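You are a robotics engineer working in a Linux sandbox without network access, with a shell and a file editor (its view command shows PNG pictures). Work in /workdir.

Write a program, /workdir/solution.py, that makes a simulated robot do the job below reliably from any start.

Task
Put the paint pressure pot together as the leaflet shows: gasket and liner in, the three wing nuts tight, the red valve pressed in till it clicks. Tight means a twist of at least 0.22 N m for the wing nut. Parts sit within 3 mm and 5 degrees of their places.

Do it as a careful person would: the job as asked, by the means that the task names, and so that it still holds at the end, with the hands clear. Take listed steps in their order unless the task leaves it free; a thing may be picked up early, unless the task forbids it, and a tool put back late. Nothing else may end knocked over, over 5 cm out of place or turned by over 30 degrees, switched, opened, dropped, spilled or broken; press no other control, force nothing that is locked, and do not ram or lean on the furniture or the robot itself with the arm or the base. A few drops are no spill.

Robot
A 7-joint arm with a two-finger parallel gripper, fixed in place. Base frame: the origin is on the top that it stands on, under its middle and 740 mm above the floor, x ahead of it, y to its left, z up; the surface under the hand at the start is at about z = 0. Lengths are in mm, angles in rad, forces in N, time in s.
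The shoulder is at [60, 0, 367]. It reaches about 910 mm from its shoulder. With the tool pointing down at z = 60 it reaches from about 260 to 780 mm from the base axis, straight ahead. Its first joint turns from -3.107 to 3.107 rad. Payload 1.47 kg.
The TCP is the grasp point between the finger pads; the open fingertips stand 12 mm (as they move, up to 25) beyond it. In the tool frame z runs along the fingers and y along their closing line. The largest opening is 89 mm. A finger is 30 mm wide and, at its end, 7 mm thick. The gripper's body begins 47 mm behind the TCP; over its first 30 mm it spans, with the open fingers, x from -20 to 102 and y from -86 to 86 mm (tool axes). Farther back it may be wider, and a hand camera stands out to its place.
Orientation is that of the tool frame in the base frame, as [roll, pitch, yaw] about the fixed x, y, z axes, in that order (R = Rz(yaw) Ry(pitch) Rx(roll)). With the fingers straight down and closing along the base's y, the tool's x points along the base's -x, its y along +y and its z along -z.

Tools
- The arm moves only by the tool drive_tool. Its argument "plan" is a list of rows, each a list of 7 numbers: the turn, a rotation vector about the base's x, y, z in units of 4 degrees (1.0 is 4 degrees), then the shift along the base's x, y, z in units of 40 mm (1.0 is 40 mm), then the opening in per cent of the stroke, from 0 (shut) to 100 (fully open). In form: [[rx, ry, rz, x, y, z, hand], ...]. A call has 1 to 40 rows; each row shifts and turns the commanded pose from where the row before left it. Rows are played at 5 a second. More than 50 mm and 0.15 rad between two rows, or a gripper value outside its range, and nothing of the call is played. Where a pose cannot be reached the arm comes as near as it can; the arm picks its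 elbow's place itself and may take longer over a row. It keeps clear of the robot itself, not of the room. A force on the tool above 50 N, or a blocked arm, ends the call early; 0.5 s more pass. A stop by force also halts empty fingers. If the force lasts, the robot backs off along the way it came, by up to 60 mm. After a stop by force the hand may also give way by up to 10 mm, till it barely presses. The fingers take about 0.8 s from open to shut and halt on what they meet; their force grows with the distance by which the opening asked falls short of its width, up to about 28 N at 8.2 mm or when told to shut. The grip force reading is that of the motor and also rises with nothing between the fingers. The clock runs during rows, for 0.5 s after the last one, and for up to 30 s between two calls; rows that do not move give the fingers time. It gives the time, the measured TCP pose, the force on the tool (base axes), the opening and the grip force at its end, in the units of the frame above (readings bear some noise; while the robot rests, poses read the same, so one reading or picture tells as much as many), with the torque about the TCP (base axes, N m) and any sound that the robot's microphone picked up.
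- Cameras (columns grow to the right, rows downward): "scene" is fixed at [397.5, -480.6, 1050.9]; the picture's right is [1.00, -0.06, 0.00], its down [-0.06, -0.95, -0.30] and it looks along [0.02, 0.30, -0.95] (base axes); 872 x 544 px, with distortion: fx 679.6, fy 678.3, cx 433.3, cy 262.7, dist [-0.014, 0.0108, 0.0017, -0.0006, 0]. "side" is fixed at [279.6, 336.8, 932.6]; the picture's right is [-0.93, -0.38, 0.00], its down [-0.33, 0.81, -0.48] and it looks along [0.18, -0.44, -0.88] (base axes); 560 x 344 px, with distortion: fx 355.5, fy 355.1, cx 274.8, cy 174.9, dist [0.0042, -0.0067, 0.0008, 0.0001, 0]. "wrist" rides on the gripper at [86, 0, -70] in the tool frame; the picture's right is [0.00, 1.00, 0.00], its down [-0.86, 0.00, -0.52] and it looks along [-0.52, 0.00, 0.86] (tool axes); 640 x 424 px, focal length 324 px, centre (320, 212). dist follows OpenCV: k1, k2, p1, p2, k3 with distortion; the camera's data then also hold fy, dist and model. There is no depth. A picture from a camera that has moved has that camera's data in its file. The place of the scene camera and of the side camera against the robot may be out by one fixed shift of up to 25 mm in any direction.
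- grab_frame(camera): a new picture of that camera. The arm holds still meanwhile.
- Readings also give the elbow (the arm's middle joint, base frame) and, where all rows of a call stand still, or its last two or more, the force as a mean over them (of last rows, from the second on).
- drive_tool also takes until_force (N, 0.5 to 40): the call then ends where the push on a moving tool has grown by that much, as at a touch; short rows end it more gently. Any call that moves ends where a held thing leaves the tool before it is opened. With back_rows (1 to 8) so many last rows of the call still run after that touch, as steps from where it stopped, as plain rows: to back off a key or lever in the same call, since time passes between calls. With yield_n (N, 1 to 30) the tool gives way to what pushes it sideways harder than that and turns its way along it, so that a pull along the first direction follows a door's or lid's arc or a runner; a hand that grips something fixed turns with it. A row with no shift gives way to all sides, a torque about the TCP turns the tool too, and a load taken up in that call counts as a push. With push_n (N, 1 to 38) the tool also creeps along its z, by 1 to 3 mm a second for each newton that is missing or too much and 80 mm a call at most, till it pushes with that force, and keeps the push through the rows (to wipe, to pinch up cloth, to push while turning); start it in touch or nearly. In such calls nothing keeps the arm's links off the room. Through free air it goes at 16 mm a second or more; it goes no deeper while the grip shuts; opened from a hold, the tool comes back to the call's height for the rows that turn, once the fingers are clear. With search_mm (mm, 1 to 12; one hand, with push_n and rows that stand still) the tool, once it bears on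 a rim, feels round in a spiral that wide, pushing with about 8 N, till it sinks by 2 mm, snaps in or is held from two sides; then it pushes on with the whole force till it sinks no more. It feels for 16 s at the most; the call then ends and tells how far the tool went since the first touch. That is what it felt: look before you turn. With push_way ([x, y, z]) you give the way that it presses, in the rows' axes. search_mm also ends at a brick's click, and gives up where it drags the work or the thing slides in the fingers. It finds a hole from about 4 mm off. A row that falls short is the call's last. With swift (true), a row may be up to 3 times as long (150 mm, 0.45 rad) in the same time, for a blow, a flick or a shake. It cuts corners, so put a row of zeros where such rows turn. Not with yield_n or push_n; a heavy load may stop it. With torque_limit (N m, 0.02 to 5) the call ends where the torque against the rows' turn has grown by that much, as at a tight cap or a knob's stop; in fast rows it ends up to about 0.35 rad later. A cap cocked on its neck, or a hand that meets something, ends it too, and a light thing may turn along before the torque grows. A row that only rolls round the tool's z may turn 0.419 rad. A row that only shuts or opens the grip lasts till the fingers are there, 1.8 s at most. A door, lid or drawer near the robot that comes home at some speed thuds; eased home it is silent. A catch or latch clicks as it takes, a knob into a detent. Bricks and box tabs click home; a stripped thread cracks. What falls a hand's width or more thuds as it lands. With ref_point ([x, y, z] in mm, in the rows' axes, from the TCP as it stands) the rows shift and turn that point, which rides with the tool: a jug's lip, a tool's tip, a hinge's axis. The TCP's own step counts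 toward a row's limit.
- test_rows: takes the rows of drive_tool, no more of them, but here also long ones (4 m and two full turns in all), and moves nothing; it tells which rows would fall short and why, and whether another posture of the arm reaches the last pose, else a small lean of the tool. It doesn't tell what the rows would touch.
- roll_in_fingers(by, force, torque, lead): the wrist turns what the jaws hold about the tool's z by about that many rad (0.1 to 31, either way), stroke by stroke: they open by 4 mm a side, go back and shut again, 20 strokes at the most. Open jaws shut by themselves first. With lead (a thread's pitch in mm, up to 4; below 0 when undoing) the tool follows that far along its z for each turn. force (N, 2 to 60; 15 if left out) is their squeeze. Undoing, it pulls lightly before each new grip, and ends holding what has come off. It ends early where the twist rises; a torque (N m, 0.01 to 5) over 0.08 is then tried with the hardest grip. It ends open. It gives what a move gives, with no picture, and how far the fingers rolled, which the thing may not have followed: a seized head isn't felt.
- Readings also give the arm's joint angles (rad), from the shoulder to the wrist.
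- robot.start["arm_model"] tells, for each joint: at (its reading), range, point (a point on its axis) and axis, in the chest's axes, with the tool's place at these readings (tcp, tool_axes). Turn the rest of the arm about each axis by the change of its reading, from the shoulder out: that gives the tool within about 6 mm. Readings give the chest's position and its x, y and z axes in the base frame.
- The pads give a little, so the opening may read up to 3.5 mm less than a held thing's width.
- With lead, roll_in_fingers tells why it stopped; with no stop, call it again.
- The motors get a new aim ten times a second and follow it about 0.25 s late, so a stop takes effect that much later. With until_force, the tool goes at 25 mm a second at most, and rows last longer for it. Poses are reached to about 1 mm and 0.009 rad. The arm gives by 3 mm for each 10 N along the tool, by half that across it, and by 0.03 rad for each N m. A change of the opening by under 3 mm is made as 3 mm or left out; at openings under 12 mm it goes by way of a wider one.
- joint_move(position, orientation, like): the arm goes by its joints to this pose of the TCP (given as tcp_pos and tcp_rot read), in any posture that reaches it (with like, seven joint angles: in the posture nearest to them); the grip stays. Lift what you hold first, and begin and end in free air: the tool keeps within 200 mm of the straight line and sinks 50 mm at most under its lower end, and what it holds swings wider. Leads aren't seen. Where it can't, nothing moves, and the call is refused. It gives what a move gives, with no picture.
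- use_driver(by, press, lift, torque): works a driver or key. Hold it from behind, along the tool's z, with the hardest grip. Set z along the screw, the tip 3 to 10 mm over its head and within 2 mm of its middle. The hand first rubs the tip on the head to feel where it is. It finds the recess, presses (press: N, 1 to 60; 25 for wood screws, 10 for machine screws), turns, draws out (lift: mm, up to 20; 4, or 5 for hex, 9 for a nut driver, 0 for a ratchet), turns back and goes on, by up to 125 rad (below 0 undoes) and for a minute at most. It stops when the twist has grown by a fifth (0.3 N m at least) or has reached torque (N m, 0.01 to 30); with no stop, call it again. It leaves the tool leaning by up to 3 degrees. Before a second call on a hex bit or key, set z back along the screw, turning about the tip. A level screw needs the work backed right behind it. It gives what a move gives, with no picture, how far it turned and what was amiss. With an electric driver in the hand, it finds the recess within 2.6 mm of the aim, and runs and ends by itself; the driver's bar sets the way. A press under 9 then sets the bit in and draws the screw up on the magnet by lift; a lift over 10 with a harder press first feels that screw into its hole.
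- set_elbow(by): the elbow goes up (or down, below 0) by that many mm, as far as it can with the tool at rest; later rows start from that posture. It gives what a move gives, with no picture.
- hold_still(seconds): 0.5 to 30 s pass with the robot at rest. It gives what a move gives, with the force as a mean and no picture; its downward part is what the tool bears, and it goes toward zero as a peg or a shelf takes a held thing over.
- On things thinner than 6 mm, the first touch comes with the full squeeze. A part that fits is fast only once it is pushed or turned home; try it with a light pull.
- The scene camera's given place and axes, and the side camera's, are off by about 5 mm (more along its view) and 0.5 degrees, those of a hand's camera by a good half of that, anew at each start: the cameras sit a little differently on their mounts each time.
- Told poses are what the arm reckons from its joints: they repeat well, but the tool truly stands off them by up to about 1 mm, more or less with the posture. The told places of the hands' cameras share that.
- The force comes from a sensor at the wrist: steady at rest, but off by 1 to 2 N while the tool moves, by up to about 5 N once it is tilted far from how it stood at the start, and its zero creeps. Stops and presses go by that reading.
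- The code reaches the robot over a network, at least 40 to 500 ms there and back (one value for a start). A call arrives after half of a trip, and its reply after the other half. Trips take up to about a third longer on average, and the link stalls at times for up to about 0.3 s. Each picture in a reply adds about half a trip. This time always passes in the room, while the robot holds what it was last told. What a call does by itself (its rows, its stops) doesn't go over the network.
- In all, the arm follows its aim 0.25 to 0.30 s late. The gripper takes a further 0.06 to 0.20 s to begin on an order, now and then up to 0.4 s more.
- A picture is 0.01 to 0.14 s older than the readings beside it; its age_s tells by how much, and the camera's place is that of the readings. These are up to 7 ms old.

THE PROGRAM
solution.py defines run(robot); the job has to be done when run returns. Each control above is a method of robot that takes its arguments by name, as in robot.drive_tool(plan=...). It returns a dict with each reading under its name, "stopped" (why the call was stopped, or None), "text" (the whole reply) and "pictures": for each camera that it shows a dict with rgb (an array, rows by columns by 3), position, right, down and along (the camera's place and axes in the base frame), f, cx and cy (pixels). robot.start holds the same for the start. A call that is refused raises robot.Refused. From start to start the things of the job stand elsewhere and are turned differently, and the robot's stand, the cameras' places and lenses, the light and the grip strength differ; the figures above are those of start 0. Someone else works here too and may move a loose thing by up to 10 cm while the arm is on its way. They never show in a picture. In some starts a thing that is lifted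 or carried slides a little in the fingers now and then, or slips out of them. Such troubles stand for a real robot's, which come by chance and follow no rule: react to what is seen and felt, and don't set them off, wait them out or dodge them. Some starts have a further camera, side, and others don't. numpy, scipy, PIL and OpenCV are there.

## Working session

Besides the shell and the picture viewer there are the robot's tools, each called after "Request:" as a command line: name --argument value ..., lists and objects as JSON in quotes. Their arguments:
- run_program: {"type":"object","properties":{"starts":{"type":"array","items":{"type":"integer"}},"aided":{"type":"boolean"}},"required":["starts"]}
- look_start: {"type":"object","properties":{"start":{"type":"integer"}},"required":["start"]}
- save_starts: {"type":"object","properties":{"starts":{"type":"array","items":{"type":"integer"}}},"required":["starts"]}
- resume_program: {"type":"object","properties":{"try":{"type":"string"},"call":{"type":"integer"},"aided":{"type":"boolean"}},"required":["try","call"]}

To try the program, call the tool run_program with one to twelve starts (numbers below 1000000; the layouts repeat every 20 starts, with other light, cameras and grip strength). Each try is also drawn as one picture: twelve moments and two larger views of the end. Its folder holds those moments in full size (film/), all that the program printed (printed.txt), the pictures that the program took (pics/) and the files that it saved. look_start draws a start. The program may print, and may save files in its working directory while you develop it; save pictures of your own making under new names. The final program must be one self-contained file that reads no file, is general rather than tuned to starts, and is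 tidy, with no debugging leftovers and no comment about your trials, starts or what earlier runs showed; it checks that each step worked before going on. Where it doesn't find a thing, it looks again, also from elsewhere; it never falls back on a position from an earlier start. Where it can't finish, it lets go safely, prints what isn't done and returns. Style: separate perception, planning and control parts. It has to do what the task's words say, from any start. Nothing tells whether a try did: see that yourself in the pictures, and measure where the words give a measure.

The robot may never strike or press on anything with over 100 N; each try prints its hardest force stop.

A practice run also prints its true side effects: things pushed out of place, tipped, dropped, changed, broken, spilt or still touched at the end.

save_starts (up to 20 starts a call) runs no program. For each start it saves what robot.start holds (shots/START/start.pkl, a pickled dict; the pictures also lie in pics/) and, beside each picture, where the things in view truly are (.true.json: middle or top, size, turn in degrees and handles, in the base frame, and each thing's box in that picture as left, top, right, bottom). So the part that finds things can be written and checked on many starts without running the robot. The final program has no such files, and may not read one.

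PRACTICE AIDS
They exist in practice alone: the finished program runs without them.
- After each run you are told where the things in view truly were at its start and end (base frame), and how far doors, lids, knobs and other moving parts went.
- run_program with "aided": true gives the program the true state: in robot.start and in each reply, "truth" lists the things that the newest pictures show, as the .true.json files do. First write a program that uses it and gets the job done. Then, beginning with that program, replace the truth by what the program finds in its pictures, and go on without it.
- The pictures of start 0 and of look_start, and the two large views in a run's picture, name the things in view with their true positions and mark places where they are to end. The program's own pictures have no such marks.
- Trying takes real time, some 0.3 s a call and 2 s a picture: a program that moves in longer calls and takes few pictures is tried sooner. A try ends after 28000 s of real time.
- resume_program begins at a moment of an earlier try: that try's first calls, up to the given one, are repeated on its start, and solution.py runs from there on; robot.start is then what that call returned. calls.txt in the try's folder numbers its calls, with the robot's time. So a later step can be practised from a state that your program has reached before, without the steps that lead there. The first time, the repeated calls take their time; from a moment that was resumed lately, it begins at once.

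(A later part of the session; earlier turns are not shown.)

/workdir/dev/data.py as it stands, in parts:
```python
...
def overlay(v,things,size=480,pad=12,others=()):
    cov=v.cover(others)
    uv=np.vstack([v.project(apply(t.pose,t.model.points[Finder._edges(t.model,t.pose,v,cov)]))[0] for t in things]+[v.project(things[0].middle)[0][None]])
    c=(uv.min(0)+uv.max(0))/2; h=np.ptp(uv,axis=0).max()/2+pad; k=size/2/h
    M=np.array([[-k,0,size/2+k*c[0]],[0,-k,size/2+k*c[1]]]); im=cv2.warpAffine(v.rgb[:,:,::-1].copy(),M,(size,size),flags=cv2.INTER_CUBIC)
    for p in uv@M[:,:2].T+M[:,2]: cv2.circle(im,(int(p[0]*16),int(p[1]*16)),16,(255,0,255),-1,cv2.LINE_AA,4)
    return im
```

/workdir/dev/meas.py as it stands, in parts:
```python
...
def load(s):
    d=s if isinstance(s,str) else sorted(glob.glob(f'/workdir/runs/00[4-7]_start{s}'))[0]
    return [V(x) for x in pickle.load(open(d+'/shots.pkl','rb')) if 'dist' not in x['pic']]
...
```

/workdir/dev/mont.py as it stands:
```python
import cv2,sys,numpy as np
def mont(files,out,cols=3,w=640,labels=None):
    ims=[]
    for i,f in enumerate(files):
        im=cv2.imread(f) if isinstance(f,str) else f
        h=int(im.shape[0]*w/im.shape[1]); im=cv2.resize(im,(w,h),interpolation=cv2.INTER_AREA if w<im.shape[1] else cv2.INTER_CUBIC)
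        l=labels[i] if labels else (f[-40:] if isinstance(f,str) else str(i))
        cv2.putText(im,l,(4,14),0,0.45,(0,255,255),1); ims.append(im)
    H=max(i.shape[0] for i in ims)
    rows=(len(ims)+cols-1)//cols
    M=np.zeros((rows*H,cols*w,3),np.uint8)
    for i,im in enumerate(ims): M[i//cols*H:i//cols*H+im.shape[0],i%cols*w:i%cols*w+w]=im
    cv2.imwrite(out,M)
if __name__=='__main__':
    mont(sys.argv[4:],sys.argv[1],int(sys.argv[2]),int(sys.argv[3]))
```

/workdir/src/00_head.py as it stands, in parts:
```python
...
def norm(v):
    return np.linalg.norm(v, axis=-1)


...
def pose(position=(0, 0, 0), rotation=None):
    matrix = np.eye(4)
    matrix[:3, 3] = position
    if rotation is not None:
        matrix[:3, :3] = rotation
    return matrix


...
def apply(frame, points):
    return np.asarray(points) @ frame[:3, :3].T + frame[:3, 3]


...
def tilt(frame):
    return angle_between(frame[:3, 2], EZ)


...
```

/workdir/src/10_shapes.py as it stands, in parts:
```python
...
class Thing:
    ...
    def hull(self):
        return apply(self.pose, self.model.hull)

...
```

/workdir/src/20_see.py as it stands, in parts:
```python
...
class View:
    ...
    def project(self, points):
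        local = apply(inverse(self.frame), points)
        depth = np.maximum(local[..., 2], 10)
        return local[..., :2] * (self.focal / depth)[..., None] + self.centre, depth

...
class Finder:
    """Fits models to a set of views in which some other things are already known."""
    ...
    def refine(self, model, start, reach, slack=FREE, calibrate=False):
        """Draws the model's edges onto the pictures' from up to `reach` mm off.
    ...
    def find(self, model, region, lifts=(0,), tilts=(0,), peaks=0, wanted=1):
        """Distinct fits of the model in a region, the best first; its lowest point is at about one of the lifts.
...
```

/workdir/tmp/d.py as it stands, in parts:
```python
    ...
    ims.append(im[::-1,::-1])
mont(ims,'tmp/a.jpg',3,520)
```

```bash
cd /workdir && cat dev/data.py dev/t_survey.py dev/explib.py dev/all.sh dev/truths.py
```

```text
import sys,glob,pickle,time,os
sys.path.insert(0,'/workdir/dev')
os.environ['OPENBLAS_NUM_THREADS']='1'
_t=time.time()
for _f in sorted(glob.glob('/workdir/src/*.py')): exec(compile(open(_f).read(),_f,'exec'))
cv2.setNumThreads(1)
from mont import mont
np.set_printoptions(suppress=True,precision=2,linewidth=170)
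ALL=[12]+[s for s in range(20,40) if s!=32]
FIX=pickle.load(open('/workdir/tmp/fix.pkl','rb'))
NAMES={'pressure pot':(POT,(0,0,68)),'black gasket':(GASKET,(0,0,2.6)),'cup':(LINER,(0,0,45.7)),'pot lid':(LID,(0,10,-8)),'nut':(NUT,(0,0,11.6)),'valve':(VALVE,(0,0,20)),'lid board':(LID_BOARD,(0,0,39)),'gasket board':(GASKET_BOARD,(0,0,8.7)),'leaflet':(LEAFLET,(0,0,133))}
def true_things(truths):
    o=[]
    for t in truths:
        for n,(m,off) in NAMES.items():
            if t['name'].endswith(n):
                R=rot(EZ*t['yaw']*DEG)@rot(EX*t['tilt']*DEG*(t['tilt']==180)); th=Thing(m,pose(np.array(t['centre'])-R@off,R)); th.t=t; th.off=np.array(off,float)
                if not any(u.model is m and norm(u.middle-th.middle)<6 for u in o): o.append(th)
    return o
def load(s,fixed=True):
    d=s if isinstance(s,str) else sorted(glob.glob(f'/workdir/runs/00[4-7]_start{s}'))[0]
    cam=Camera(); vs=[]; T=[]
    if fixed: cam.error=FIX[s if not isinstance(s,str) else 0]
    for x in pickle.load(open(d+'/shots.pkl','rb')):
        if 'dist' in x['pic']: continue
        v=View(x['pic'],cam,pose(x['p'],x['R']),x['w']); v.tag=x['tag']; v.rgb=x['pic']['rgb']; v.truth=x['truth']; vs.append(v); T+=x['truth'] or []
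    cam.learn_mat(vs[:9])
    return vs,true_things(T)
def overlay(v,things,size=480,pad=12,others=()):
    cov=v.cover(others)
    uv=np.vstack([v.project(apply(t.pose,t.model.points[Finder._edges(t.model,t.pose,v,cov)]))[0] for t in things]+[v.project(things[0].middle)[0][None]])
    c=(uv.min(0)+uv.max(0))/2; h=np.ptp(uv,axis=0).max()/2+pad; k=size/2/h
    M=np.array([[-k,0,size/2+k*c[0]],[0,-k,size/2+k*c[1]]]); im=cv2.warpAffine(v.rgb[:,:,::-1].copy(),M,(size,size),flags=cv2.INTER_CUBIC)
    for p in uv@M[:,:2].T+M[:,2]: cv2.circle(im,(int(p[0]*16),int(p[1]*16)),16,(255,0,255),-1,cv2.LINE_AA,4)
    return im
from data import *
BENCH=((20,960),(-800,700))
def err(f,T): 
    u=min((u for u in T if u.model is f.model),key=lambda u:norm(apply(f.pose,u.off)-u.t['centre']),default=None)
    if u is None: return -1
    return mismatch(f.model,f.pose,u.pose) if not u.t['tilt'] else norm(apply(f.pose,u.off)-u.t['centre'])
def show(n,fits,T,t0): print('  ',n,'%.1fs'%(time.time()-t0),' '.join('%.2f/%.0f'%(f.support,err(f,T))+('T%.0f'%(tilt(f.pose)/DEG) if tilt(f.pose)>.1 else '') for f in fits),flush=True)
if __name__=='__main__':
  for s in [int(a) for a in sys.argv[1:]] or ALL:
    vs,T=load(s,False); sv=vs[:9]; known=[Thing(ROBOT_FOOT,pose())]; print(s)
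    for m,lifts,n in((LEAFLET,(0,),3),(POT,(0,),2),(GASKET,(0,8,17),4),(LINER,(0,8),4),(LID,(13,),4),(LID_BOARD,(0,),3),(GASKET_BOARD,(0,),3),(VALVE,(0,8,21),3),(NUT,(0,8),12)):
        t0=time.time(); fits=Finder(sv,known).find(m,BENCH,lifts,peaks=n,wanted=3 if m is NUT else 1); show(m.name,fits,T,t0)
        if fits[0].support<0.6 and len(m.tilts):
            t0=time.time(); fits=sorted(fits+Finder(sv,known).find(m,BENCH,(0,9,18),np.r_[0,m.tilts],peaks=n,wanted=3 if m is NUT else 1),key=lambda f:-f.support); show(' any',fits,T,t0)
        known.append(fits[0])
        if m is POT:
            t0=time.time(); F=Finder([v for v in vs if v.tag in('pot','survey')],[]); p=F.refine(POT,fits[0].pose,8,LEVEL,True); p=F.refine(POT,p.pose,3,LEVEL,True); show('cal',[p],T,t0); e=inverse(FIX[s])@vs[0].camera.error; print('   ',e[:3,3],rotvec(e[:3,:3])/DEG)
            known[1:]=[Finder(sv,[]).refine(LEAFLET,known[1].pose,10,LEVEL),p]; show('leaf',known[1:2],T,t0)
import numpy as np, pickle, time, os
from scipy.spatial.transform import Rotation as Rot
CAM_P=np.array([86.,0,-70]); 
class X:
    def __init__(s,robot):
        s.r=robot; s.last=robot.start; s.g=100; s.n=0; s.shots=[]
    @property
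    def p(s): return np.array(s.last['tcp_pos'],float)
    @property
    def R(s): return Rot.from_euler('xyz',s.last['tcp_rot']).as_matrix()
    def call(s,name,**k):
        o=getattr(s.r,name)(**k)
        if 'tcp_pos' in o: s.last=o
        return o
    def rows(s,p=None,R=None,g=None,step=45,turn=0.14,still=0):
        p=s.p if p is None else np.array(p,float); R=s.R if R is None else R
        if g is not None: s.g=g
        d=p-s.p; rv=Rot.from_matrix(R@s.R.T).as_rotvec()
        n=max(1,int(np.ceil(max(np.linalg.norm(d)/step,np.linalg.norm(rv)/turn))))
        return [[*(rv/n/np.radians(4)),*(d/n/40),s.g]]*n+[[0,0,0,0,0,0,s.g]]*still
    def go(s,p=None,R=None,g=None,step=45,turn=0.14,still=0,**k):
        rows=[[float(v) for v in r] for r in s.rows(p,R,g,step,turn,still)]
        while rows:
            o=s.call('drive_tool',plan=rows[:40],**k); rows=rows[40:]
            if o['stopped']: print('STOP',o['stopped']); break
        return o
    def rel(s,d=(0,0,0),rv=(0,0,0),n=1,g=None,still=0,**k):
        if g is not None: s.g=g
        rows=[[*(np.array(rv,float)/n/np.radians(4)),*(np.array(d,float)/n/40),s.g]]*n+[[0,0,0,0,0,0,s.g]]*still
        return s.call('drive_tool',plan=[[float(v) for v in r] for r in rows],**k)
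    def shot(s,tag,cam='wrist'):
        o=s.r.grab_frame(camera=cam); pic=o['pictures'][cam]
        s.shots.append(dict(tag=tag,pic=pic,p=s.p,R=s.R,truth=o.get('truth'),w=s.last['gripper_width']))
        return o
    def show(s,tag,o=None):
        o=o or s.last
        extra=[l for l in o['text'].split('\n') if l.split(':')[0] not in('time_s','tcp_pos','tcp_rot','ft_force','moment','gripper_width','grip_force','joint angles','elbow','chest position','chest axes') and not l.startswith('joints allow')]
        print(tag,o.get('time_s'),o.get('tcp_pos'),o.get('tcp_rot'),'F',o.get('ft_force'),'M',o.get('moment'),'w',o.get('gripper_width'),o.get('grip_force'),extra)
    def save(s): pickle.dump(s.shots,open('shots.pkl','wb'))
def down(yaw,lean=0.0):
    "yaw: heading in which the camera looks; lean>0: fingers lean toward the heading"
    return (Rot.from_euler('z',yaw)*Rot.from_euler('y',-lean)).as_matrix()@np.diag([-1.,1,-1])
def view(target,yaw,lean,dist,up=0.0):
    R=down(yaw,lean); a=np.arcsin(0.5173)-up
    al=R@np.array([-np.sin(a),0,np.cos(a)])
    return np.array(target,float)-al*dist-R@CAM_P,R
class Kin:
    def __init__(s,start):
        m=start['arm_model']; c=np.array(start['chest position'])
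        s.at=np.array(m['at']); s.rng=np.array(m['range']); s.pt=np.array(m['point'])+c; s.ax=np.array(m['axis']); s.ax/=np.linalg.norm(s.ax,axis=1)[:,None]
        s.tcp=np.array(m['tcp'])+c; s.R0=np.array(m['tool_axes']).T
    def fk(s,q):
        R=np.eye(3); t=np.zeros(3); P=[];A=[]
        Rs=Rot.from_rotvec(s.ax*(np.array(q)-s.at)[:,None]).as_matrix()
        for i in range(7):
            P.append(R@s.pt[i]+t); A.append(R@s.ax[i])
            t=t+R@(s.pt[i]-Rs[i]@s.pt[i]); R=R@Rs[i]
        return R@s.tcp+t,R@s.R0,np.array(P),np.array(A)
    def ik(s,p,R):
        a=np.arctan2(p[1],p[0]-60); h=np.arctan2(-R[0,1],R[1,1])
        q=np.array([a,0.2,0,1.8,0,1.0,(a-h+np.pi+np.pi)%(2*np.pi)-np.pi])
        for it in range(100):
            p1,R1,P,A=s.fk(q)
            e=np.r_[(p-p1)/300,Rot.from_matrix(R@R1.T).as_rotvec()]
            if np.linalg.norm(e)<1e-4: break
            J=np.r_[np.cross(A,p1-P).T/300,A.T]; J[:,2]=0
            d=J.T@np.linalg.solve(J@J.T+1e-3*np.eye(6),e); q+=d*min(1,0.3/abs(d).max())
        q[6]=(q[6]+np.pi)%(2*np.pi)-np.pi
        return q,np.linalg.norm(e)
def jmove(x,K,p,R):
    q,e=K.ik(np.array(p,float),R)
    try:
        return x.call('joint_move',position=[float(v) for v in p],orientation=[float(v) for v in Rot.from_matrix(R).as_euler('xyz')],like=[float(v) for v in np.clip(q,K.rng[:,0],K.rng[:,1])])
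    except x.r.Refused as ex: print('REFUSED',ex,q.round(2),e)
python3 $1 12 20 21 22 23 24 25 26 27 28 > /workdir/tmp/o1 2>&1 &  python3 $1 29 30 31 33 34 35 36 37 38 39 > /workdir/tmp/o2 2>&1; wait
cat /workdir/tmp/o1 /workdir/tmp/o2 | awk '/^[0-9]/{s=$1;next}{print $1,$2,s,$0}' | sed 's/  */ /g' | sort -s -k1,1 | cut -d' ' -f3- | cut -c1-${2:-110}
import json,pickle,glob,sys
def truth(s):
    T={}
    for f in glob.glob(f'/workdir/shots/{s}/pics/*.true.json'):
        for t in json.load(open(f))['things']:
            T[(t['name'],tuple(t['centre']))]=t
    return T
if __name__=='__main__':
  for s in map(int,sys.argv[1:]):
    d=pickle.load(open(f'shots/{s}/start.pkl','rb'))
    T=truth(s)
    print(s,d['tcp_pos'],list(d['pictures']),'; '.join(f"{k[0].split()[-1] if 'board' not in k[0] else k[0]} {[int(x) for x in k[1]]} {int(t['yaw'])}"+(f" T{t['tilt']}" if t['tilt'] else '') for k,t in sorted(T.items())))
```

View /workdir/start0/pics/000_scene.png

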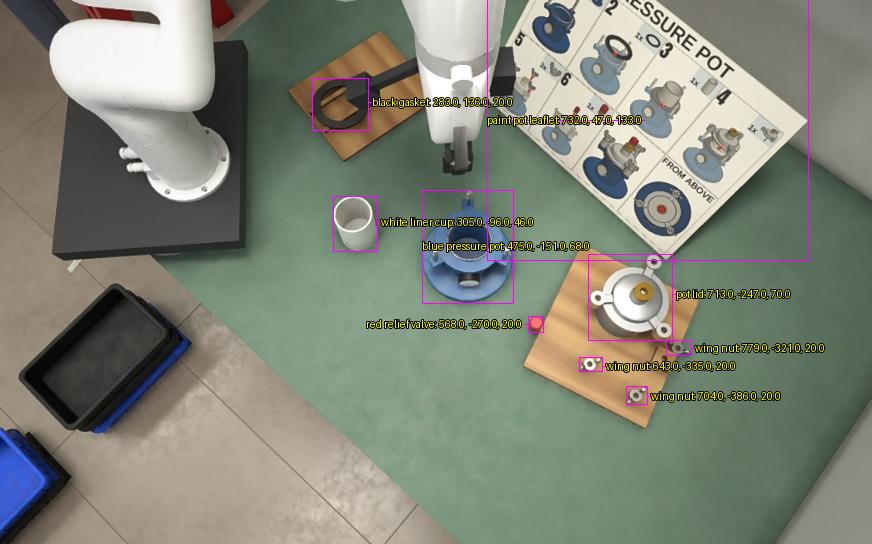

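View /workdir/start0/pics/000_wrist.png

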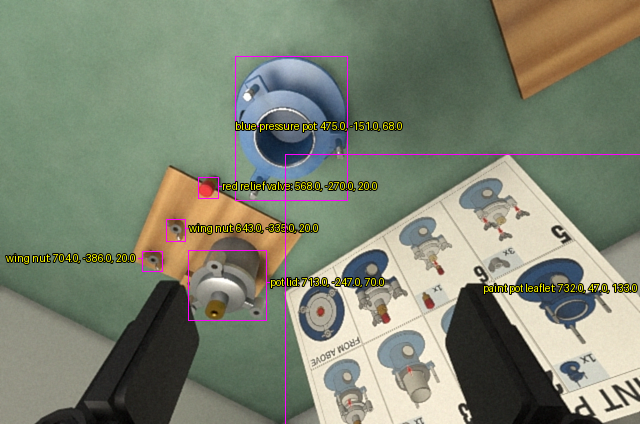

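```bash
cd /workdir && python3 dev/truths.py 0 1 2 3 4 5 6 7 8 9 10 11 12 13 14 15 16 17 18 19; cat solution.py | head -150; ls runs/017_start0 runs/017_start0/pics | head -40
```

```text
0 [449.7, -110.4, 366.7] ['scene', 'wrist', 'side'] gasket [283, 136, 20] -57; pot [475, -151, 68] -3; leaflet [732, 47, 133] -50; lid [713, -247, 70] -32; valve [568, -270, 20] 96; cup [305, -96, 46] 152; nut [643, -335, 20] -160; nut [704, -386, 20] 33; nut [779, -321, 20] 147
1 [335.6, -297.3, 370.6] ['scene', 'wrist', 'side'] gasket [189, 110, 20] -33; pot [395, -88, 68] 38; lid board [586, -217, 39] -48; lid [602, -215, 70] 136; valve [369, -255, 20] 70; cup [251, 237, 54] -122; nut [274, -42, 12] -13; nut [496, -337, 12] -126; nut [527, -371, 12] -155
2 [364.1, -119.3, 380.3] ['scene', 'wrist', 'side'] gasket [143, 275, 20] -6; pot [453, 333, 68] -11; lid [693, 327, 70] -9; valve [538, 219, 20] -106; cup [336, 181, 46] 65; nut [593, 306, 20] -122; nut [693, 171, 20] 97; nut [742, 223, 20] 46
3 [423.1, -134.2, 328.3] ['scene', 'wrist', 'side'] gasket [224, 196, 20] -66; pot [441, -26, 68] -119; lid board [629, -226, 39] -45; lid [646, -145, 68] -26 T4; valve [412, -255, 20] -163; cup [389, 144, 49] 98 T10; nut [576, -279, 20] 55; nut [603, -399, 12] -70; nut [625, -314, 20] -163
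4 [392.3, -54.5, 373.8] ['scene', 'wrist', 'side'] gasket [184, 144, 20] 5; pot [491, 100, 68] -87; lid [764, 204, 70] -5; valve [679, 261, 28] 156; cup [335, 128, 46] -43; nut [560, 277, 12] 62; nut [739, 18, 12] 145; nut [818, 76, 20] 60
5 [282.7, -247.7, 372.3] ['scene', 'wrist', 'side'] gasket [237, 134, 20] -43; pot [425, -80, 68] 5; lid [699, -228, 70] -45; valve [774, -357, 20] 82; cup [502, 90, 46] -125; nut [483, -230, 12] 8; nut [612, -315, 20] 55; nut [658, -361, 20] 20
6 [335.4, -366.2, 385.8] ['scene', 'wrist', 'side'] gasket [223, 95, 20] -47; pot [424, -162, 68] -34; lid [681, -276, 70] -51; valve [769, -347, 20] -45; cup [324, -41, 46] 120; nut [591, -368, 20] 160; nut [606, -148, 12] 29; nut [628, -405, 20] 14
7 [453.7, -91.6, 335.4] ['scene', 'wrist', 'side'] gasket [180, 196, 20] -33; pot [468, 135, 68] -13; lid [766, 277, 50] 144 T57; valve [542, 16, 20] 164; cup [259, 312, 54] -91; nut [711, 117, 20] 101; nut [759, 62, 12] 78; nut [853, 50, 12] 164
8 [311.7, -309.8, 329.1] ['scene', 'wrist', 'side'] gasket [181, 148, 20] -51; pot [332, -10, 68] -88; lid board [594, -191, 39] -45; lid [628, -157, 70] -45; valve [613, -15, 20] -128; cup [282, 293, 50] -2 T11; nut [559, -226, 20] -27; nut [608, -280, 20] -21; nut [627, -374, 12] 51
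9 [314.2, -346.5, 380.9] ['scene', 'wrist', 'side'] gasket [224, 195, 20] -53; pot [433, -10, 68] 166; lid [668, -195, 70] -45; valve [674, -324, 28] 76; cup [288, 322, 54] 147; nut [457, -299, 12] 14; nut [595, -365, 12] 107; nut [607, -305, 20] 138
10 [402.9, 192.9, 410.7] ['scene', 'wrist', 'side'] gasket [283, 52, 20] -43; pot [436, -92, 68] 45; gasket board [314, 85, 9] -43; lid [699, -228, 70] -45; valve [523, -247, 20] -51; cup [496, 138, 46] -54; nut [618, -281, 20] -79; nut [658, -361, 20] 20; nut [758, -369, 12] -22
11 [449.7, -110.8, 347.0] ['scene', 'wrist', 'side'] gasket [149, 303, 20] -26; pot [451, 294, 68] -154; lid [705, 333, 70] 0; valve [622, 209, 28] 154; cup [329, 140, 46] 24; nut [657, 433, 12] -92; nut [711, 162, 13] -98 T10; nut [751, 211, 20] -65
12 [453.4, -95.1, 327.9] ['scene', 'wrist', 'side'] gasket [214, 104, 20] -38; pot [392, -53, 68] 163; lid board [629, -227, 39] -45; leaflet [625, 183, 133] -47; lid [585, 12, 58] -177 T180; valve [757, -256, 20] -146; cup [380, 336, 46] 117; nut [544, -315, 12] 2; nut [591, -458, 12] -6; nut [623, -327, 20] 21
13 [466.5, 23.7, 377.8] ['scene', 'wrist', 'side'] gasket [278, 98, 20] -66; pot [530, -43, 68] -101; gasket board [320, 116, 9] -66; leaflet [747, 95, 133] -42; lid [728, -268, 70] -44; valve [642, -229, 28] -158; cup [349, 216, 54] -85; nut [585, -203, 12] 169; nut [626, -359, 20] -17; nut [716, -393, 20] 123
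14 [322.5, -357.9, 331.5] ['scene', 'wrist', 'side'] gasket [192, 176, 20] -32; pot [393, 30, 68] 159; lid [587, -117, 70] -44; valve [650, -304, 20] -75; cup [248, 336, 50] 173 T12; nut [525, -261, 20] -69; nut [527, -192, 20] 173; nut [718, -86, 12] -77
15 [412.8, -209.2, 364.7] ['scene', 'wrist', 'side'] gasket [152, 262, 20] -74; pot [340, 65, 68] -46; lid board [572, -154, 39] -53; lid [589, -111, 65] 29 T57; valve [441, -9, 20] 28; cup [423, 166, 46] 118; nut [512, -199, 20] 47; nut [532, 55, 12] -50; nut [551, -252, 20] 12
16 [435.1, -157.5, 383.0] ['scene', 'wrist', 'side'] gasket [236, 79, 20] -38; pot [390, -129, 68] -79; lid board [571, -263, 39] -49; lid [600, -208, 70] -26; valve [561, -83, 20] 135; cup [311, 242, 49] 135 T10; nut [543, -326, 20] -104; nut [572, -367, 20] 110; nut [681, -327, 8] -135 T90
17 [257.5, -268.5, 409.0] ['scene', 'wrist', 'side'] gasket [194, 140, 20] -9; pot [441, -120, 68] 143; lid [663, -192, 70] -45; valve [726, -125, 20] 62; cup [425, 91, 46] -101; nut [554, -303, 20] 165; nut [623, -326, 20] 20; nut [840, -263, 12] 55
18 [214.9, -376.3, 320.5] ['scene', 'wrist', 'side'] gasket [238, 74, 20] -75; pot [303, -255, 68] 117; lid board [293, -486, 39] -95; leaflet [539, -227, 133] -87; lid [341, -490, 70] -95; valve [234, -414, 28] -115; cup [220, -100, 46] -50; nut [198, -553, 20] -179; nut [246, -519, 20] -13; nut [318, -639, 12] 110
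19 [165.4, -373.5, 401.6] ['scene', 'wrist', 'side'] gasket [234, -33, 20] -94; pot [265, -327, 68] -88; lid [339, -554, 70] 6 T1; valve [356, -455, 20] -106; cup [430, -119, 46] 104; nut [162, -649, 12] 92; nut [235, -648, 20] 55; nut [419, -412, 12] -145
import numpy as np, pickle, time, os
from scipy.spatial.transform import Rotation as Rot
CAM_P=np.array([86.,0,-70]); 
class X:
    def __init__(s,robot):
        s.r=robot; s.last=robot.start; s.g=100; s.n=0; s.shots=[]
    @property
    def p(s): return np.array(s.last['tcp_pos'],float)
    @property
    def R(s): return Rot.from_euler('xyz',s.last['tcp_rot']).as_matrix()
    def call(s,name,**k):
        o=getattr(s.r,name)(**k)
        if 'tcp_pos' in o: s.last=o
        return o
    def rows(s,p=None,R=None,g=None,step=45,turn=0.14,still=0):
        p=s.p if p is None else np.array(p,float); R=s.R if R is None else R
        if g is not None: s.g=g
        d=p-s.p; rv=Rot.from_matrix(R@s.R.T).as_rotvec()
        n=max(1,int(np.ceil(max(np.linalg.norm(d)/step,np.linalg.norm(rv)/turn))))
        return [[*(rv/n/np.radians(4)),*(d/n/40),s.g]]*n+[[0,0,0,0,0,0,s.g]]*still
    def go(s,p=None,R=None,g=None,step=45,turn=0.14,still=0,**k):
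        rows=[[float(v) for v in r] for r in s.rows(p,R,g,step,turn,still)]
        while rows:
            o=s.call('drive_tool',plan=rows[:40],**k); rows=rows[40:]
            if o['stopped']: print('STOP',o['stopped']); break
        return o
    def rel(s,d=(0,0,0),rv=(0,0,0),n=1,g=None,still=0,**k):
        if g is not None: s.g=g
        rows=[[*(np.array(rv,float)/n/np.radians(4)),*(np.array(d,float)/n/40),s.g]]*n+[[0,0,0,0,0,0,s.g]]*still
        return s.call('drive_tool',plan=[[float(v) for v in r] for r in rows],**k)
    def shot(s,tag,cam='wrist'):
        o=s.r.grab_frame(camera=cam); pic=o['pictures'][cam]
        s.shots.append(dict(tag=tag,pic=pic,p=s.p,R=s.R,truth=o.get('truth'),w=s.last['gripper_width']))
        return o
    def show(s,tag,o=None):
        o=o or s.last
        extra=[l for l in o['text'].split('\n') if l.split(':')[0] not in('time_s','tcp_pos','tcp_rot','ft_force','moment','gripper_width','grip_force','joint angles','elbow','chest position','chest axes') and not l.startswith('joints allow')]
        print(tag,o.get('time_s'),o.get('tcp_pos'),o.get('tcp_rot'),'F',o.get('ft_force'),'M',o.get('moment'),'w',o.get('gripper_width'),o.get('grip_force'),extra)
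    def save(s): pickle.dump(s.shots,open('shots.pkl','wb'))
def down(yaw,lean=0.0):
    "yaw: heading in which the camera looks; lean>0: fingers lean toward the heading"
    return (Rot.from_euler('z',yaw)*Rot.from_euler('y',-lean)).as_matrix()@np.diag([-1.,1,-1])
def view(target,yaw,lean,dist,up=0.0):
    R=down(yaw,lean); a=np.arcsin(0.5173)-up
    al=R@np.array([-np.sin(a),0,np.cos(a)])
    return np.array(target,float)-al*dist-R@CAM_P,R
class Kin:
    def __init__(s,start):
        m=start['arm_model']; c=np.array(start['chest position'])
        s.at=np.array(m['at']); s.rng=np.array(m['range']); s.pt=np.array(m['point'])+c; s.ax=np.array(m['axis']); s.ax/=np.linalg.norm(s.ax,axis=1)[:,None]
        s.tcp=np.array(m['tcp'])+c; s.R0=np.array(m['tool_axes']).T
    def fk(s,q):
        R=np.eye(3); t=np.zeros(3); P=[];A=[]
        Rs=Rot.from_rotvec(s.ax*(np.array(q)-s.at)[:,None]).as_matrix()
        for i in range(7):
            P.append(R@s.pt[i]+t); A.append(R@s.ax[i])
            t=t+R@(s.pt[i]-Rs[i]@s.pt[i]); R=R@Rs[i]
        return R@s.tcp+t,R@s.R0,np.array(P),np.array(A)
    def ik(s,p,R):
        a=np.arctan2(p[1],p[0]-60); h=np.arctan2(-R[0,1],R[1,1])
        q=np.array([a,0.2,0,1.8,0,1.0,(a-h+np.pi+np.pi)%(2*np.pi)-np.pi])
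        for it in range(100):
            p1,R1,P,A=s.fk(q)
            e=np.r_[(p-p1)/300,Rot.from_matrix(R@R1.T).as_rotvec()]
            if np.linalg.norm(e)<1e-4: break
            J=np.r_[np.cross(A,p1-P).T/300,A.T]; J[:,2]=0
            d=J.T@np.linalg.solve(J@J.T+1e-3*np.eye(6),e); q+=d*min(1,0.3/abs(d).max())
        q[6]=(q[6]+np.pi)%(2*np.pi)-np.pi
        return q,np.linalg.norm(e)
def jmove(x,K,p,R):
    q,e=K.ik(np.array(p,float),R)
    try:
        return x.call('joint_move',position=[float(v) for v in p],orientation=[float(v) for v in Rot.from_matrix(R).as_euler('xyz')],like=[float(v) for v in np.clip(q,K.rng[:,0],K.rng[:,1])])
    except x.r.Refused as ex: print('REFUSED',ex,q.round(2),e)
def run(robot):
    np.set_printoptions(suppress=True)
    x=X(robot); rad=np.radians; x.g=55; K=Kin(pickle.load(open('/workdir/shots/0/start.pkl','rb')))
    def tru(n,cam='wrist'):
        o=x.shot(n,cam); print('  TRUE',[(t['centre'],t['yaw'],t['tilt'],t['foot_top_z']) for t in o['truth'] if t['name'].endswith((n,'pot','lid')) and t['centre'][2]>50])
    def sh(t): o=x.last; print(t,o['time_s'],o['tcp_pos'],o['tcp_rot'][2],o['ft_force'],o['moment'][2],o['gripper_width'],o['joint angles'][6],(o['stopped'] or '')[:50],o.get('heard',''))
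    x.rel([0,0,-83.5],[0,0,np.pi-0.09],n=22); x.rel(g=0); done=False
    for k in range(3):
        if k: x.rel(g=55); x.rel([0,0,0],[0,0,np.pi],n=10); x.rel(g=0); x.call('hold_still',seconds=0.5); sh('grip')
        for i in range(20):
            x.rel(rv=[0,0,-np.pi/20],n=2); h=x.last.get('heard'); x.call('hold_still',seconds=0.5); sh('tight %s'%h)
            if i%5==4: tru('nut')
            if x.last['moment'][2]>0.7: done=True; break
        if done: break
    tru('nut')
    x.rel(g=55); sh('open'); x.rel([0,0,60],n=3); tru('nut')
    x.save()
runs/017_start0:
calls.txt
film
film.png
pics
printed.txt
shots.pkl
solution.py

runs/017_start0/pics:
421_wrist.json
421_wrist.png
434_wrist.json
434_wrist.png
446_wrist.json
446_wrist.png
457_wrist.json
457_wrist.png
469_wrist.json
469_wrist.png
478_wrist.json
478_wrist.png
481_wrist.json
481_wrist.png
```

```bash
cd /workdir && df -h . | tail -1 && du -sh runs && python3 -c "
import pickle
d=pickle.load(open('shots/0/start.pkl','rb'))
print(d.keys()); print(d['arm_model']); print({k:v for k,v in d['pictures']['wrist'].items() if k!='rgb'}); print(d['text'])
"; cat runs/017_start0/pics/421_wrist.json; tail -5 runs/017_start0/calls.txt; head -20 runs/008_start0/calls.txt | cut -c1-200; cat runs/008_start0/printed.txt | cut -c1-260 | head -40
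```

```text
/dev/vda        252G  2.5G   79G   3% /
941M	runs
dict_keys(['stopped', 'text', 'time_s', 'tcp_pos', 'tcp_rot', 'ft_force', 'moment', 'gripper_width', 'grip_force', 'joint angles', 'elbow', 'chest position', 'chest axes', 'pictures', 'arm_model'])
{'at': [-1.7476, -0.79744, 1.11247, 2.12494, 0.70092, 1.47236, 2.26631], 'range': [[-3.05433, 3.05433], [-2.02458, 2.05949], [-3.05433, 3.05433], [-0.05236, 3.15905], [-3.05433, 3.05433], [-1.65806, 3.10669], [-3.05433, 3.05433]], 'point': [[60.0, 0.0, 0.0], [60.0, 0.0, 0.0], [96.9, 206.4, 204.7], [140.4, 182.1, 221.3], [401.0, -51.8, 246.6], [401.0, -51.8, 246.6], [449.8, -110.1, 149.6]], 'axis': [[0.0, 0.0, 1.0], [0.9844, -0.1759, 0.0], [0.1259, 0.7044, 0.6985], [0.5458, 0.5388, -0.6417], [0.6382, -0.7636, -0.0984], [0.7673, 0.6413, 0.0001], [0.0, 0.0002, -1.0]], 'slides': [False, False, False, False, False, False, False], 'tcp': [449.8, -110.1, -0.2], 'tool_axes': [[-1.0, -0.0006, 0.0], [-0.0006, 1.0, 0.0002], [0.0, 0.0002, -1.0]]}
{'position': array([ 362.7, -110.4,  436.2]), 'right': array([-4.e-04,  1.e+00,  4.e-04]), 'down': array([8.558e-01, 2.000e-04, 5.173e-01]), 'along': array([ 5.173e-01,  5.000e-04, -8.558e-01]), 'f': 323.6, 'cx': 320.0, 'cy': 212.0, 'age_s': 0.041}
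time_s: 0.0
tcp_pos: [449.7, -110.4, 366.7]
tcp_rot: [-3.142, 0.0, 3.141]
ft_force: [0.0, 0.0, 0.0]
moment: [0.0, 0.0, 0.0]
gripper_width: 88.8
grip_force: 0.2
joint angles: [-1.747, -0.798, 1.112, 2.126, 0.702, 1.473, 2.267]
elbow: [139.9, 182.1, 588.0]
chest position: [-0.1, 0.0, 367.1]
chest axes: [[1.0, -0.0002, 0.0], [0.0002, 1.0, 0.0], [0.0, 0.0, 1.0]]
{"position": [490.0, -262.6, 299.6], "right": [-0.9259, 0.3778, 0.0034], "down": [0.3249, 0.7917, 0.5174], "along": [0.1928, 0.4801, -0.8558], "f": 323.6, "cx": 320.0, "cy": 212.0, "age_s": 0.036}425 486.1 s hold_still
426 486.2 s grab_frame
427 487.9 s drive_tool
428 489.1 s drive_tool
429 489.2 s grab_frame
1 3.4 s joint_move
2 5.0 s drive_tool
3 5.1 s grab_frame
4 6.2 s drive_tool
5 7.0 s drive_tool
6 7.8 s drive_tool
7 7.9 s grab_frame
8 9.8 s drive_tool
9 9.9 s grab_frame
10 12.2 s drive_tool
11 12.3 s grab_frame
12 12.4 s grab_frame
13 14.9 s drive_tool
14 16.1 s drive_tool
15 16.9 s drive_tool
16 17.7 s drive_tool
17 17.8 s grab_frame
18 17.9 s grab_frame
19 19.4 s drive_tool
20 19.5 s grab_frame
over 3.4 [317.4, 157.8, 149.8] [-3.142, -0.002, -0.993] F [-0.1, 0.2, -0.1] M [-0.02, -0.01, 0.0] w 88.8 0.0 []
open45 5.0 [317.2, 158.5, 70.4] [-3.14, 0.005, -0.993] F [-0.1, -0.1, -0.3] M [0.02, -0.01, 0.0] w 40.0 0.0 ['mean force: [0.25, 0.25, -0.45]', "joints allow a turn about the tool's z of: [2.443, -5.411]"]
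  err [-0.3 -0.4  0.4] [ 0.004 -0.002 -0.002]
  err [-0.2 -0.4  0.3] [ 0.004 -0.002  0.009]
  err [-0.1  0.5 -0.6] [-0.006  0.009 -0.002]
shut 9.8 [317.4, 157.7, 36.5] [-3.133, 0.0, -0.993] F [0.0, 0.0, -0.2] M [0.0, -0.01, 0.01] w 16.8 28.3 ['mean force: [-0.02, 0.09, -0.2]', "joints allow a turn about the tool's z of: [2.443, -5.585]"]
lift 12.2 [316.7, 157.2, 176.6] [-3.131, 0.0, -0.993] F [0.0, -0.1, -0.5] M [0.02, -0.01, 0.0] w 16.8 27.6 ['mean force: [-0.46, -0.23, -0.26]', "joints allow a turn about the tool's z of: [2.269, -5.411]"]
  TRUE [([284.0, 136.0, 159.0], -57.0, 0, [157.0, 162.0])]
  err [ 0.5 -0.5 -0.5] [-0.006  0.001 -0.002]
  err [-0.6 -0.5 -0.2] [ 0.003  0.001 -0.002]
  err [1.  0.8 0.1] [ 0.002  0.    -0.002]
  TRUE [([475.0, -151.0, 108.0], -63.0, 1, [105.0, 111.0])]
touch 19.4 [510.0, -132.8, 121.3] [3.14, -0.002, -1.098] F [-0.2, 0.0, 0.2] M [0.02, 0.02, 0.0] w 16.8 27.8 ["joints allow a turn about the tool's z of: [2.967, -4.538]", "stopped in row 4: the force on the tool changed by as much as was asked; the commanded p
  TRUE [([475.0, -151.0, 105.0], -63.0, 1, [101.0, 108.0])]
open 21.1 [509.9, -132.8, 121.2] [3.14, -0.002, -1.098] F [0.1, 0.0, -0.2] M [0.0, 0.02, 0.0] w 22.8 0.0 ['mean force: [0.08, 0.07, -0.12]', "joints allow a turn about the tool's z of: [2.967, -4.538]"]
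  TRUE [([475.0, -151.0, 95.0], -63.0, 0, [92.0, 97.0])]
  err [ 0.1 -0.1  0. ] [-0.003 -0.002  0.002]
  err [-0.1 -0.1 -0.1] [-0.003 -0.002  0.002]
  err [-0.2 -0.1 -0.1] [ 0.006 -0.003  0.002]
shut 29.7 [305.5, -96.0, 93.6] [3.138, -0.005, -1.398] F [0.0, 0.3, 0.2] M [-0.04, 0.01, 0.0] w 56.5 13.6 ['mean force: [0.05, 0.27, 0.23]', "joints allow a turn about the tool's z of: [1.92, -4.189]"]
lift 31.9 [305.3, -95.7, 243.5] [3.138, -0.005, -1.398] F [-0.1, 0.3, -0.4] M [-0.04, -0.01, 0.0] w 56.5 13.2 ['mean force: [-0.41, 0.33, -0.22]', "joints allow a turn about the tool's z of: [2.967, -5.061]"]
  TRUE [([305.0, -96.0, 196.0], 152.0, 0, [150.0, 241.0])]
  err [ 0.1  0.1 -0.8] [ 0.001 -0.001  0.007]
  err [-0.8  0.1  0.5] [-0.007 -0.001 -0.003]
  err [ 0.2 -0.2 -0.4] [ 0.002  0.    -0.002]
touch 40.8 [473.7, -150.7, 118.8] [3.141, -0.001, -1.62] F [-0.3, 0.1, 0.7] M [0.03, -0.02, 0.0] w 56.5 14.1 ["joints allow a turn about the tool's z of: [2.443, -5.061]", "stopped in row 18: the force on the tool changed by as much as was asked; the commanded
  TRUE [([474.0, -151.0, 71.0], 139.0, 0, [25.0, 117.0])]
open 42.5 [473.7, -150.7, 118.7] [3.141, -0.001, -1.62] F [0.0, 0.0, -0.2] M [0.0, 0.01, 0.0] w 69.2 0.1 ['mean force: [0.0, -0.03, 0.05]', "joints allow a turn about the tool's z of: [2.443, -5.061]"]
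  TRUE [([474.0, -151.0, 64.0], 138.0, 0, [18.0, 109.0])]
  TRUE [([475.0, -151.0, 95.0], -63.0, 0, [92.0, 97.0])]
  err [ 0.1 -0.4 -0.1] [-0.003 -0.005  0.002]
  err [ 0.  -0.3 -0.3] [-0.004 -0.002  0.002]
  err [-0.5  0.5 -0.5] [ 0.005  0.005 -0.   ]
shut 51.5 [707.8, -256.2, 127.5] [-3.135, -0.002, -2.129] F [0.2, 0.0, 0.0] M [-0.02, 0.06, 0.01] w 26.0 28.1 ['mean force: [-0.22, 0.06, -0.04]', "joints allow a turn about the tool's z of: [1.396, -5.061]"]
lift 53.9 [707.6, -255.7, 266.7] [-3.135, -0.004, -2.129] F [0.0, -0.1, -3.0] M [0.01, 0.0, 0.0] w 26.0 28.2 ['mean force: [-0.2, 0.14, -2.35]', "joints allow a turn about the tool's z of: [1.396, -5.061]"]
  TRUE [([713.0, -247.0, 209.0], -32.0, 0, [151.0, 267.0])]
  err [0.8 0.2 0.5] [ 0.002  0.001 -0.   ]
  err [-0.7  0.2 -0.1] [ 0.002  0.001 -0.   ]
  err [ 0.6  0.2 -0.7] [ 0.002  0.001 -0.   ]
touch 63.6 [474.3, -151.2, 146.8] [3.138, 0.005, -1.632] F [1.0, -0.4, -2.4] M [-0.03, -0.08, -0.05] w 26.0 27.6 ["joints allow a turn about the tool's z of: [1.92, -5.061]", "stopped in row 19: the force on the tool changed by as much as was asked; the comman
```

```bash
cd /workdir && cat dev/mont.py; ls runs/013_start0/film runs/007_start36/pics; python3 - <<'E'
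import cv2,glob,sys
sys.path.insert(0,'dev')
from mont import mont
fs=sorted(glob.glob('runs/008_start0/film/*'))
print(fs, cv2.imread(fs[0]).shape)
E
```

```text
import cv2,sys,numpy as np
def mont(files,out,cols=3,w=640,labels=None):
    ims=[]
    for i,f in enumerate(files):
        im=cv2.imread(f) if isinstance(f,str) else f
        h=int(im.shape[0]*w/im.shape[1]); im=cv2.resize(im,(w,h),interpolation=cv2.INTER_AREA if w<im.shape[1] else cv2.INTER_CUBIC)
        l=labels[i] if labels else (f[-40:] if isinstance(f,str) else str(i))
        cv2.putText(im,l,(4,14),0,0.45,(0,255,255),1); ims.append(im)
    H=max(i.shape[0] for i in ims)
    rows=(len(ims)+cols-1)//cols
    M=np.zeros((rows*H,cols*w,3),np.uint8)
    for i,im in enumerate(ims): M[i//cols*H:i//cols*H+im.shape[0],i%cols*w:i%cols*w+w]=im
    cv2.imwrite(out,M)
if __name__=='__main__':
    mont(sys.argv[4:],sys.argv[1],int(sys.argv[2]),int(sys.argv[3]))
runs/007_start36/pics:
000_scene.json
000_scene.png
000_side.json
000_side.png
000_wrist.json
000_wrist.png
003_wrist.json
003_wrist.png
005_wrist.json
005_wrist.png
007_wrist.json
007_wrist.png
010_wrist.json
010_wrist.png
012_wrist.json
012_wrist.png
014_wrist.json
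014_wrist.png
017_wrist.json
017_wrist.png
019_wrist.json
019_wrist.png
021_wrist.json
021_wrist.png
025_wrist.json
025_wrist.png
030_wrist.json
030_wrist.png
035_wrist.json
035_wrist.png
040_wrist.json
040_wrist.png
045_wrist.json
045_wrist.png
050_wrist.json
050_wrist.png
054_wrist.json
054_wrist.png
059_wrist.json
059_wrist.png
064_wrist.json
064_wrist.png
069_wrist.json
069_wrist.png
074_wrist.json
074_wrist.png
079_wrist.json
079_wrist.png
084_wrist.json
084_wrist.png
089_wrist.json
089_wrist.png
094_wrist.json
094_wrist.png
099_wrist.json
099_wrist.png
104_wrist.json
104_wrist.png
109_wrist.json
109_wrist.png
114_wrist.json
114_wrist.png

runs/013_start0/film:
00_67s.png
01_67s.png
02_80s.png
03_87s.png
04_92s.png
05_105s.png
06_111s.png
07_127s.png
08_135s.png
09_145s.png
10_161s.png
11_169s.png
['runs/008_start0/film/00_0s.png', 'runs/008_start0/film/01_12s.png', 'runs/008_start0/film/02_12s.png', 'runs/008_start0/film/03_18s.png', 'runs/008_start0/film/04_23s.png', 'runs/008_start0/film/05_32s.png', 'runs/008_start0/film/06_41s.png', 'runs/008_start0/film/07_44s.png', 'runs/008_start0/film/08_50s.png', 'runs/008_start0/film/09_59s.png', 'runs/008_start0/film/10_64s.png', 'runs/008_start0/film/11_67s.png'] (400, 640, 3)
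```

```bash
cd /workdir && grep -h "touch" runs/008_start0/printed.txt | cut -c150-500 | head -3; cat > dev/t_hard.py <<'E'
from data import *
ims=[]
for s,m,tag in((36,NUT,'nut'),(31,NUT,'nut'),(27,LID,'lid'),(35,LID,'lid'),(12,LID,'lid'),(23,LID,'lid')):
    vs,T=load(s); t=[t for t in T if t.model is m and t.t['tilt']][0]; c=np.array(t.t['centre'],float)
    cv=[v for v in vs if v.tag.startswith(tag) and norm(v.project(c)[0]-v.centre)<70]
    t0=time.time(); F=Finder(cv,[]); fits=F.find(m,((c[0]-60,c[0]+60),(c[1]-60,c[1]+60)),(0,9,18),np.r_[0,m.tilts],peaks=2)
    f=F.refine(m,fits[0].pose,2)
    print(s,len(cv),'%.1f'%(time.time()-t0),[round(x.support,2) for x in fits],f.support,tilt(f.pose)/DEG,apply(f.pose,t.off),c,'low',f.hull[:,2].min(),'up',f.pose[2,:3],'axis',f.pose[:3,2])
    ims+=[overlay(v,[f],330) for v in cv[:2]]
mont(ims,'tmp/a.jpg',4,330)
E
python3 dev/t_hard.py
```

```text
of: [2.967, -4.538]", "stopped in row 4: the force on the tool changed by as much as was asked; the commanded pose now lies on the row's line, as far along as the tool got"]
 of: [2.443, -5.061]", "stopped in row 18: the force on the tool changed by as much as was asked; the commanded pose now lies on the row's line, as far along as the tool got"]
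's z of: [1.92, -5.061]", "stopped in row 19: the force on the tool changed by as much as was asked; the commanded pose now lies on the row's line, as far along as the tool got"]
36 2 1.7 [np.float64(0.63)] 0.6271246458923513 85.23922726026136 [ 681.72 -328.85    7.66] [ 681. -327.    8.] low -2.2723156251973577 up [-0.33  0.94  0.08] axis [ 0.72 -0.69  0.08]
31 2 1.2 [np.float64(0.69)] 0.6964779005524862 9.565290514143566 [711.56 161.97  12.96] [711. 162.  13.] low 0.02876147178340349 up [0.16 0.05 0.99] axis [ 0.03 -0.16  0.99]
27 4 5.2 [np.float64(0.57), np.float64(0.15)] 0.5647581989994441 56.851147598977754 [769.26 288.38  33.91] [766. 277.  50.] low -1.2464476620239182 up [-0.54 -0.64  0.55] axis [0.35 0.76 0.55]
35 4 3.2 [np.float64(0.69)] 0.6883700696055685 56.82298306726812 [ 589.15 -110.58   64.52] [ 589. -111.   65.] low 22.52356775171922 up [ 0.29 -0.78  0.55] axis [-0.55  0.63  0.55]
12 4 3.0 [np.float64(0.76)] 0.7580417607223476 179.90678590808656 [576.67  -2.62  57.56] [585.  12.  58.] low -0.3421462599828118 up [-0. -0. -1.] axis [ 0.  0. -1.]
23 4 3.5 [np.float64(0.69)] 0.69457928802589 3.7795016216542536 [ 631.98 -154.91   68.45] [ 646. -145.   68.] low 11.513304794867011 up [-0.06 -0.02  1.  ] axis [-0.02  0.06  1.  ]
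```

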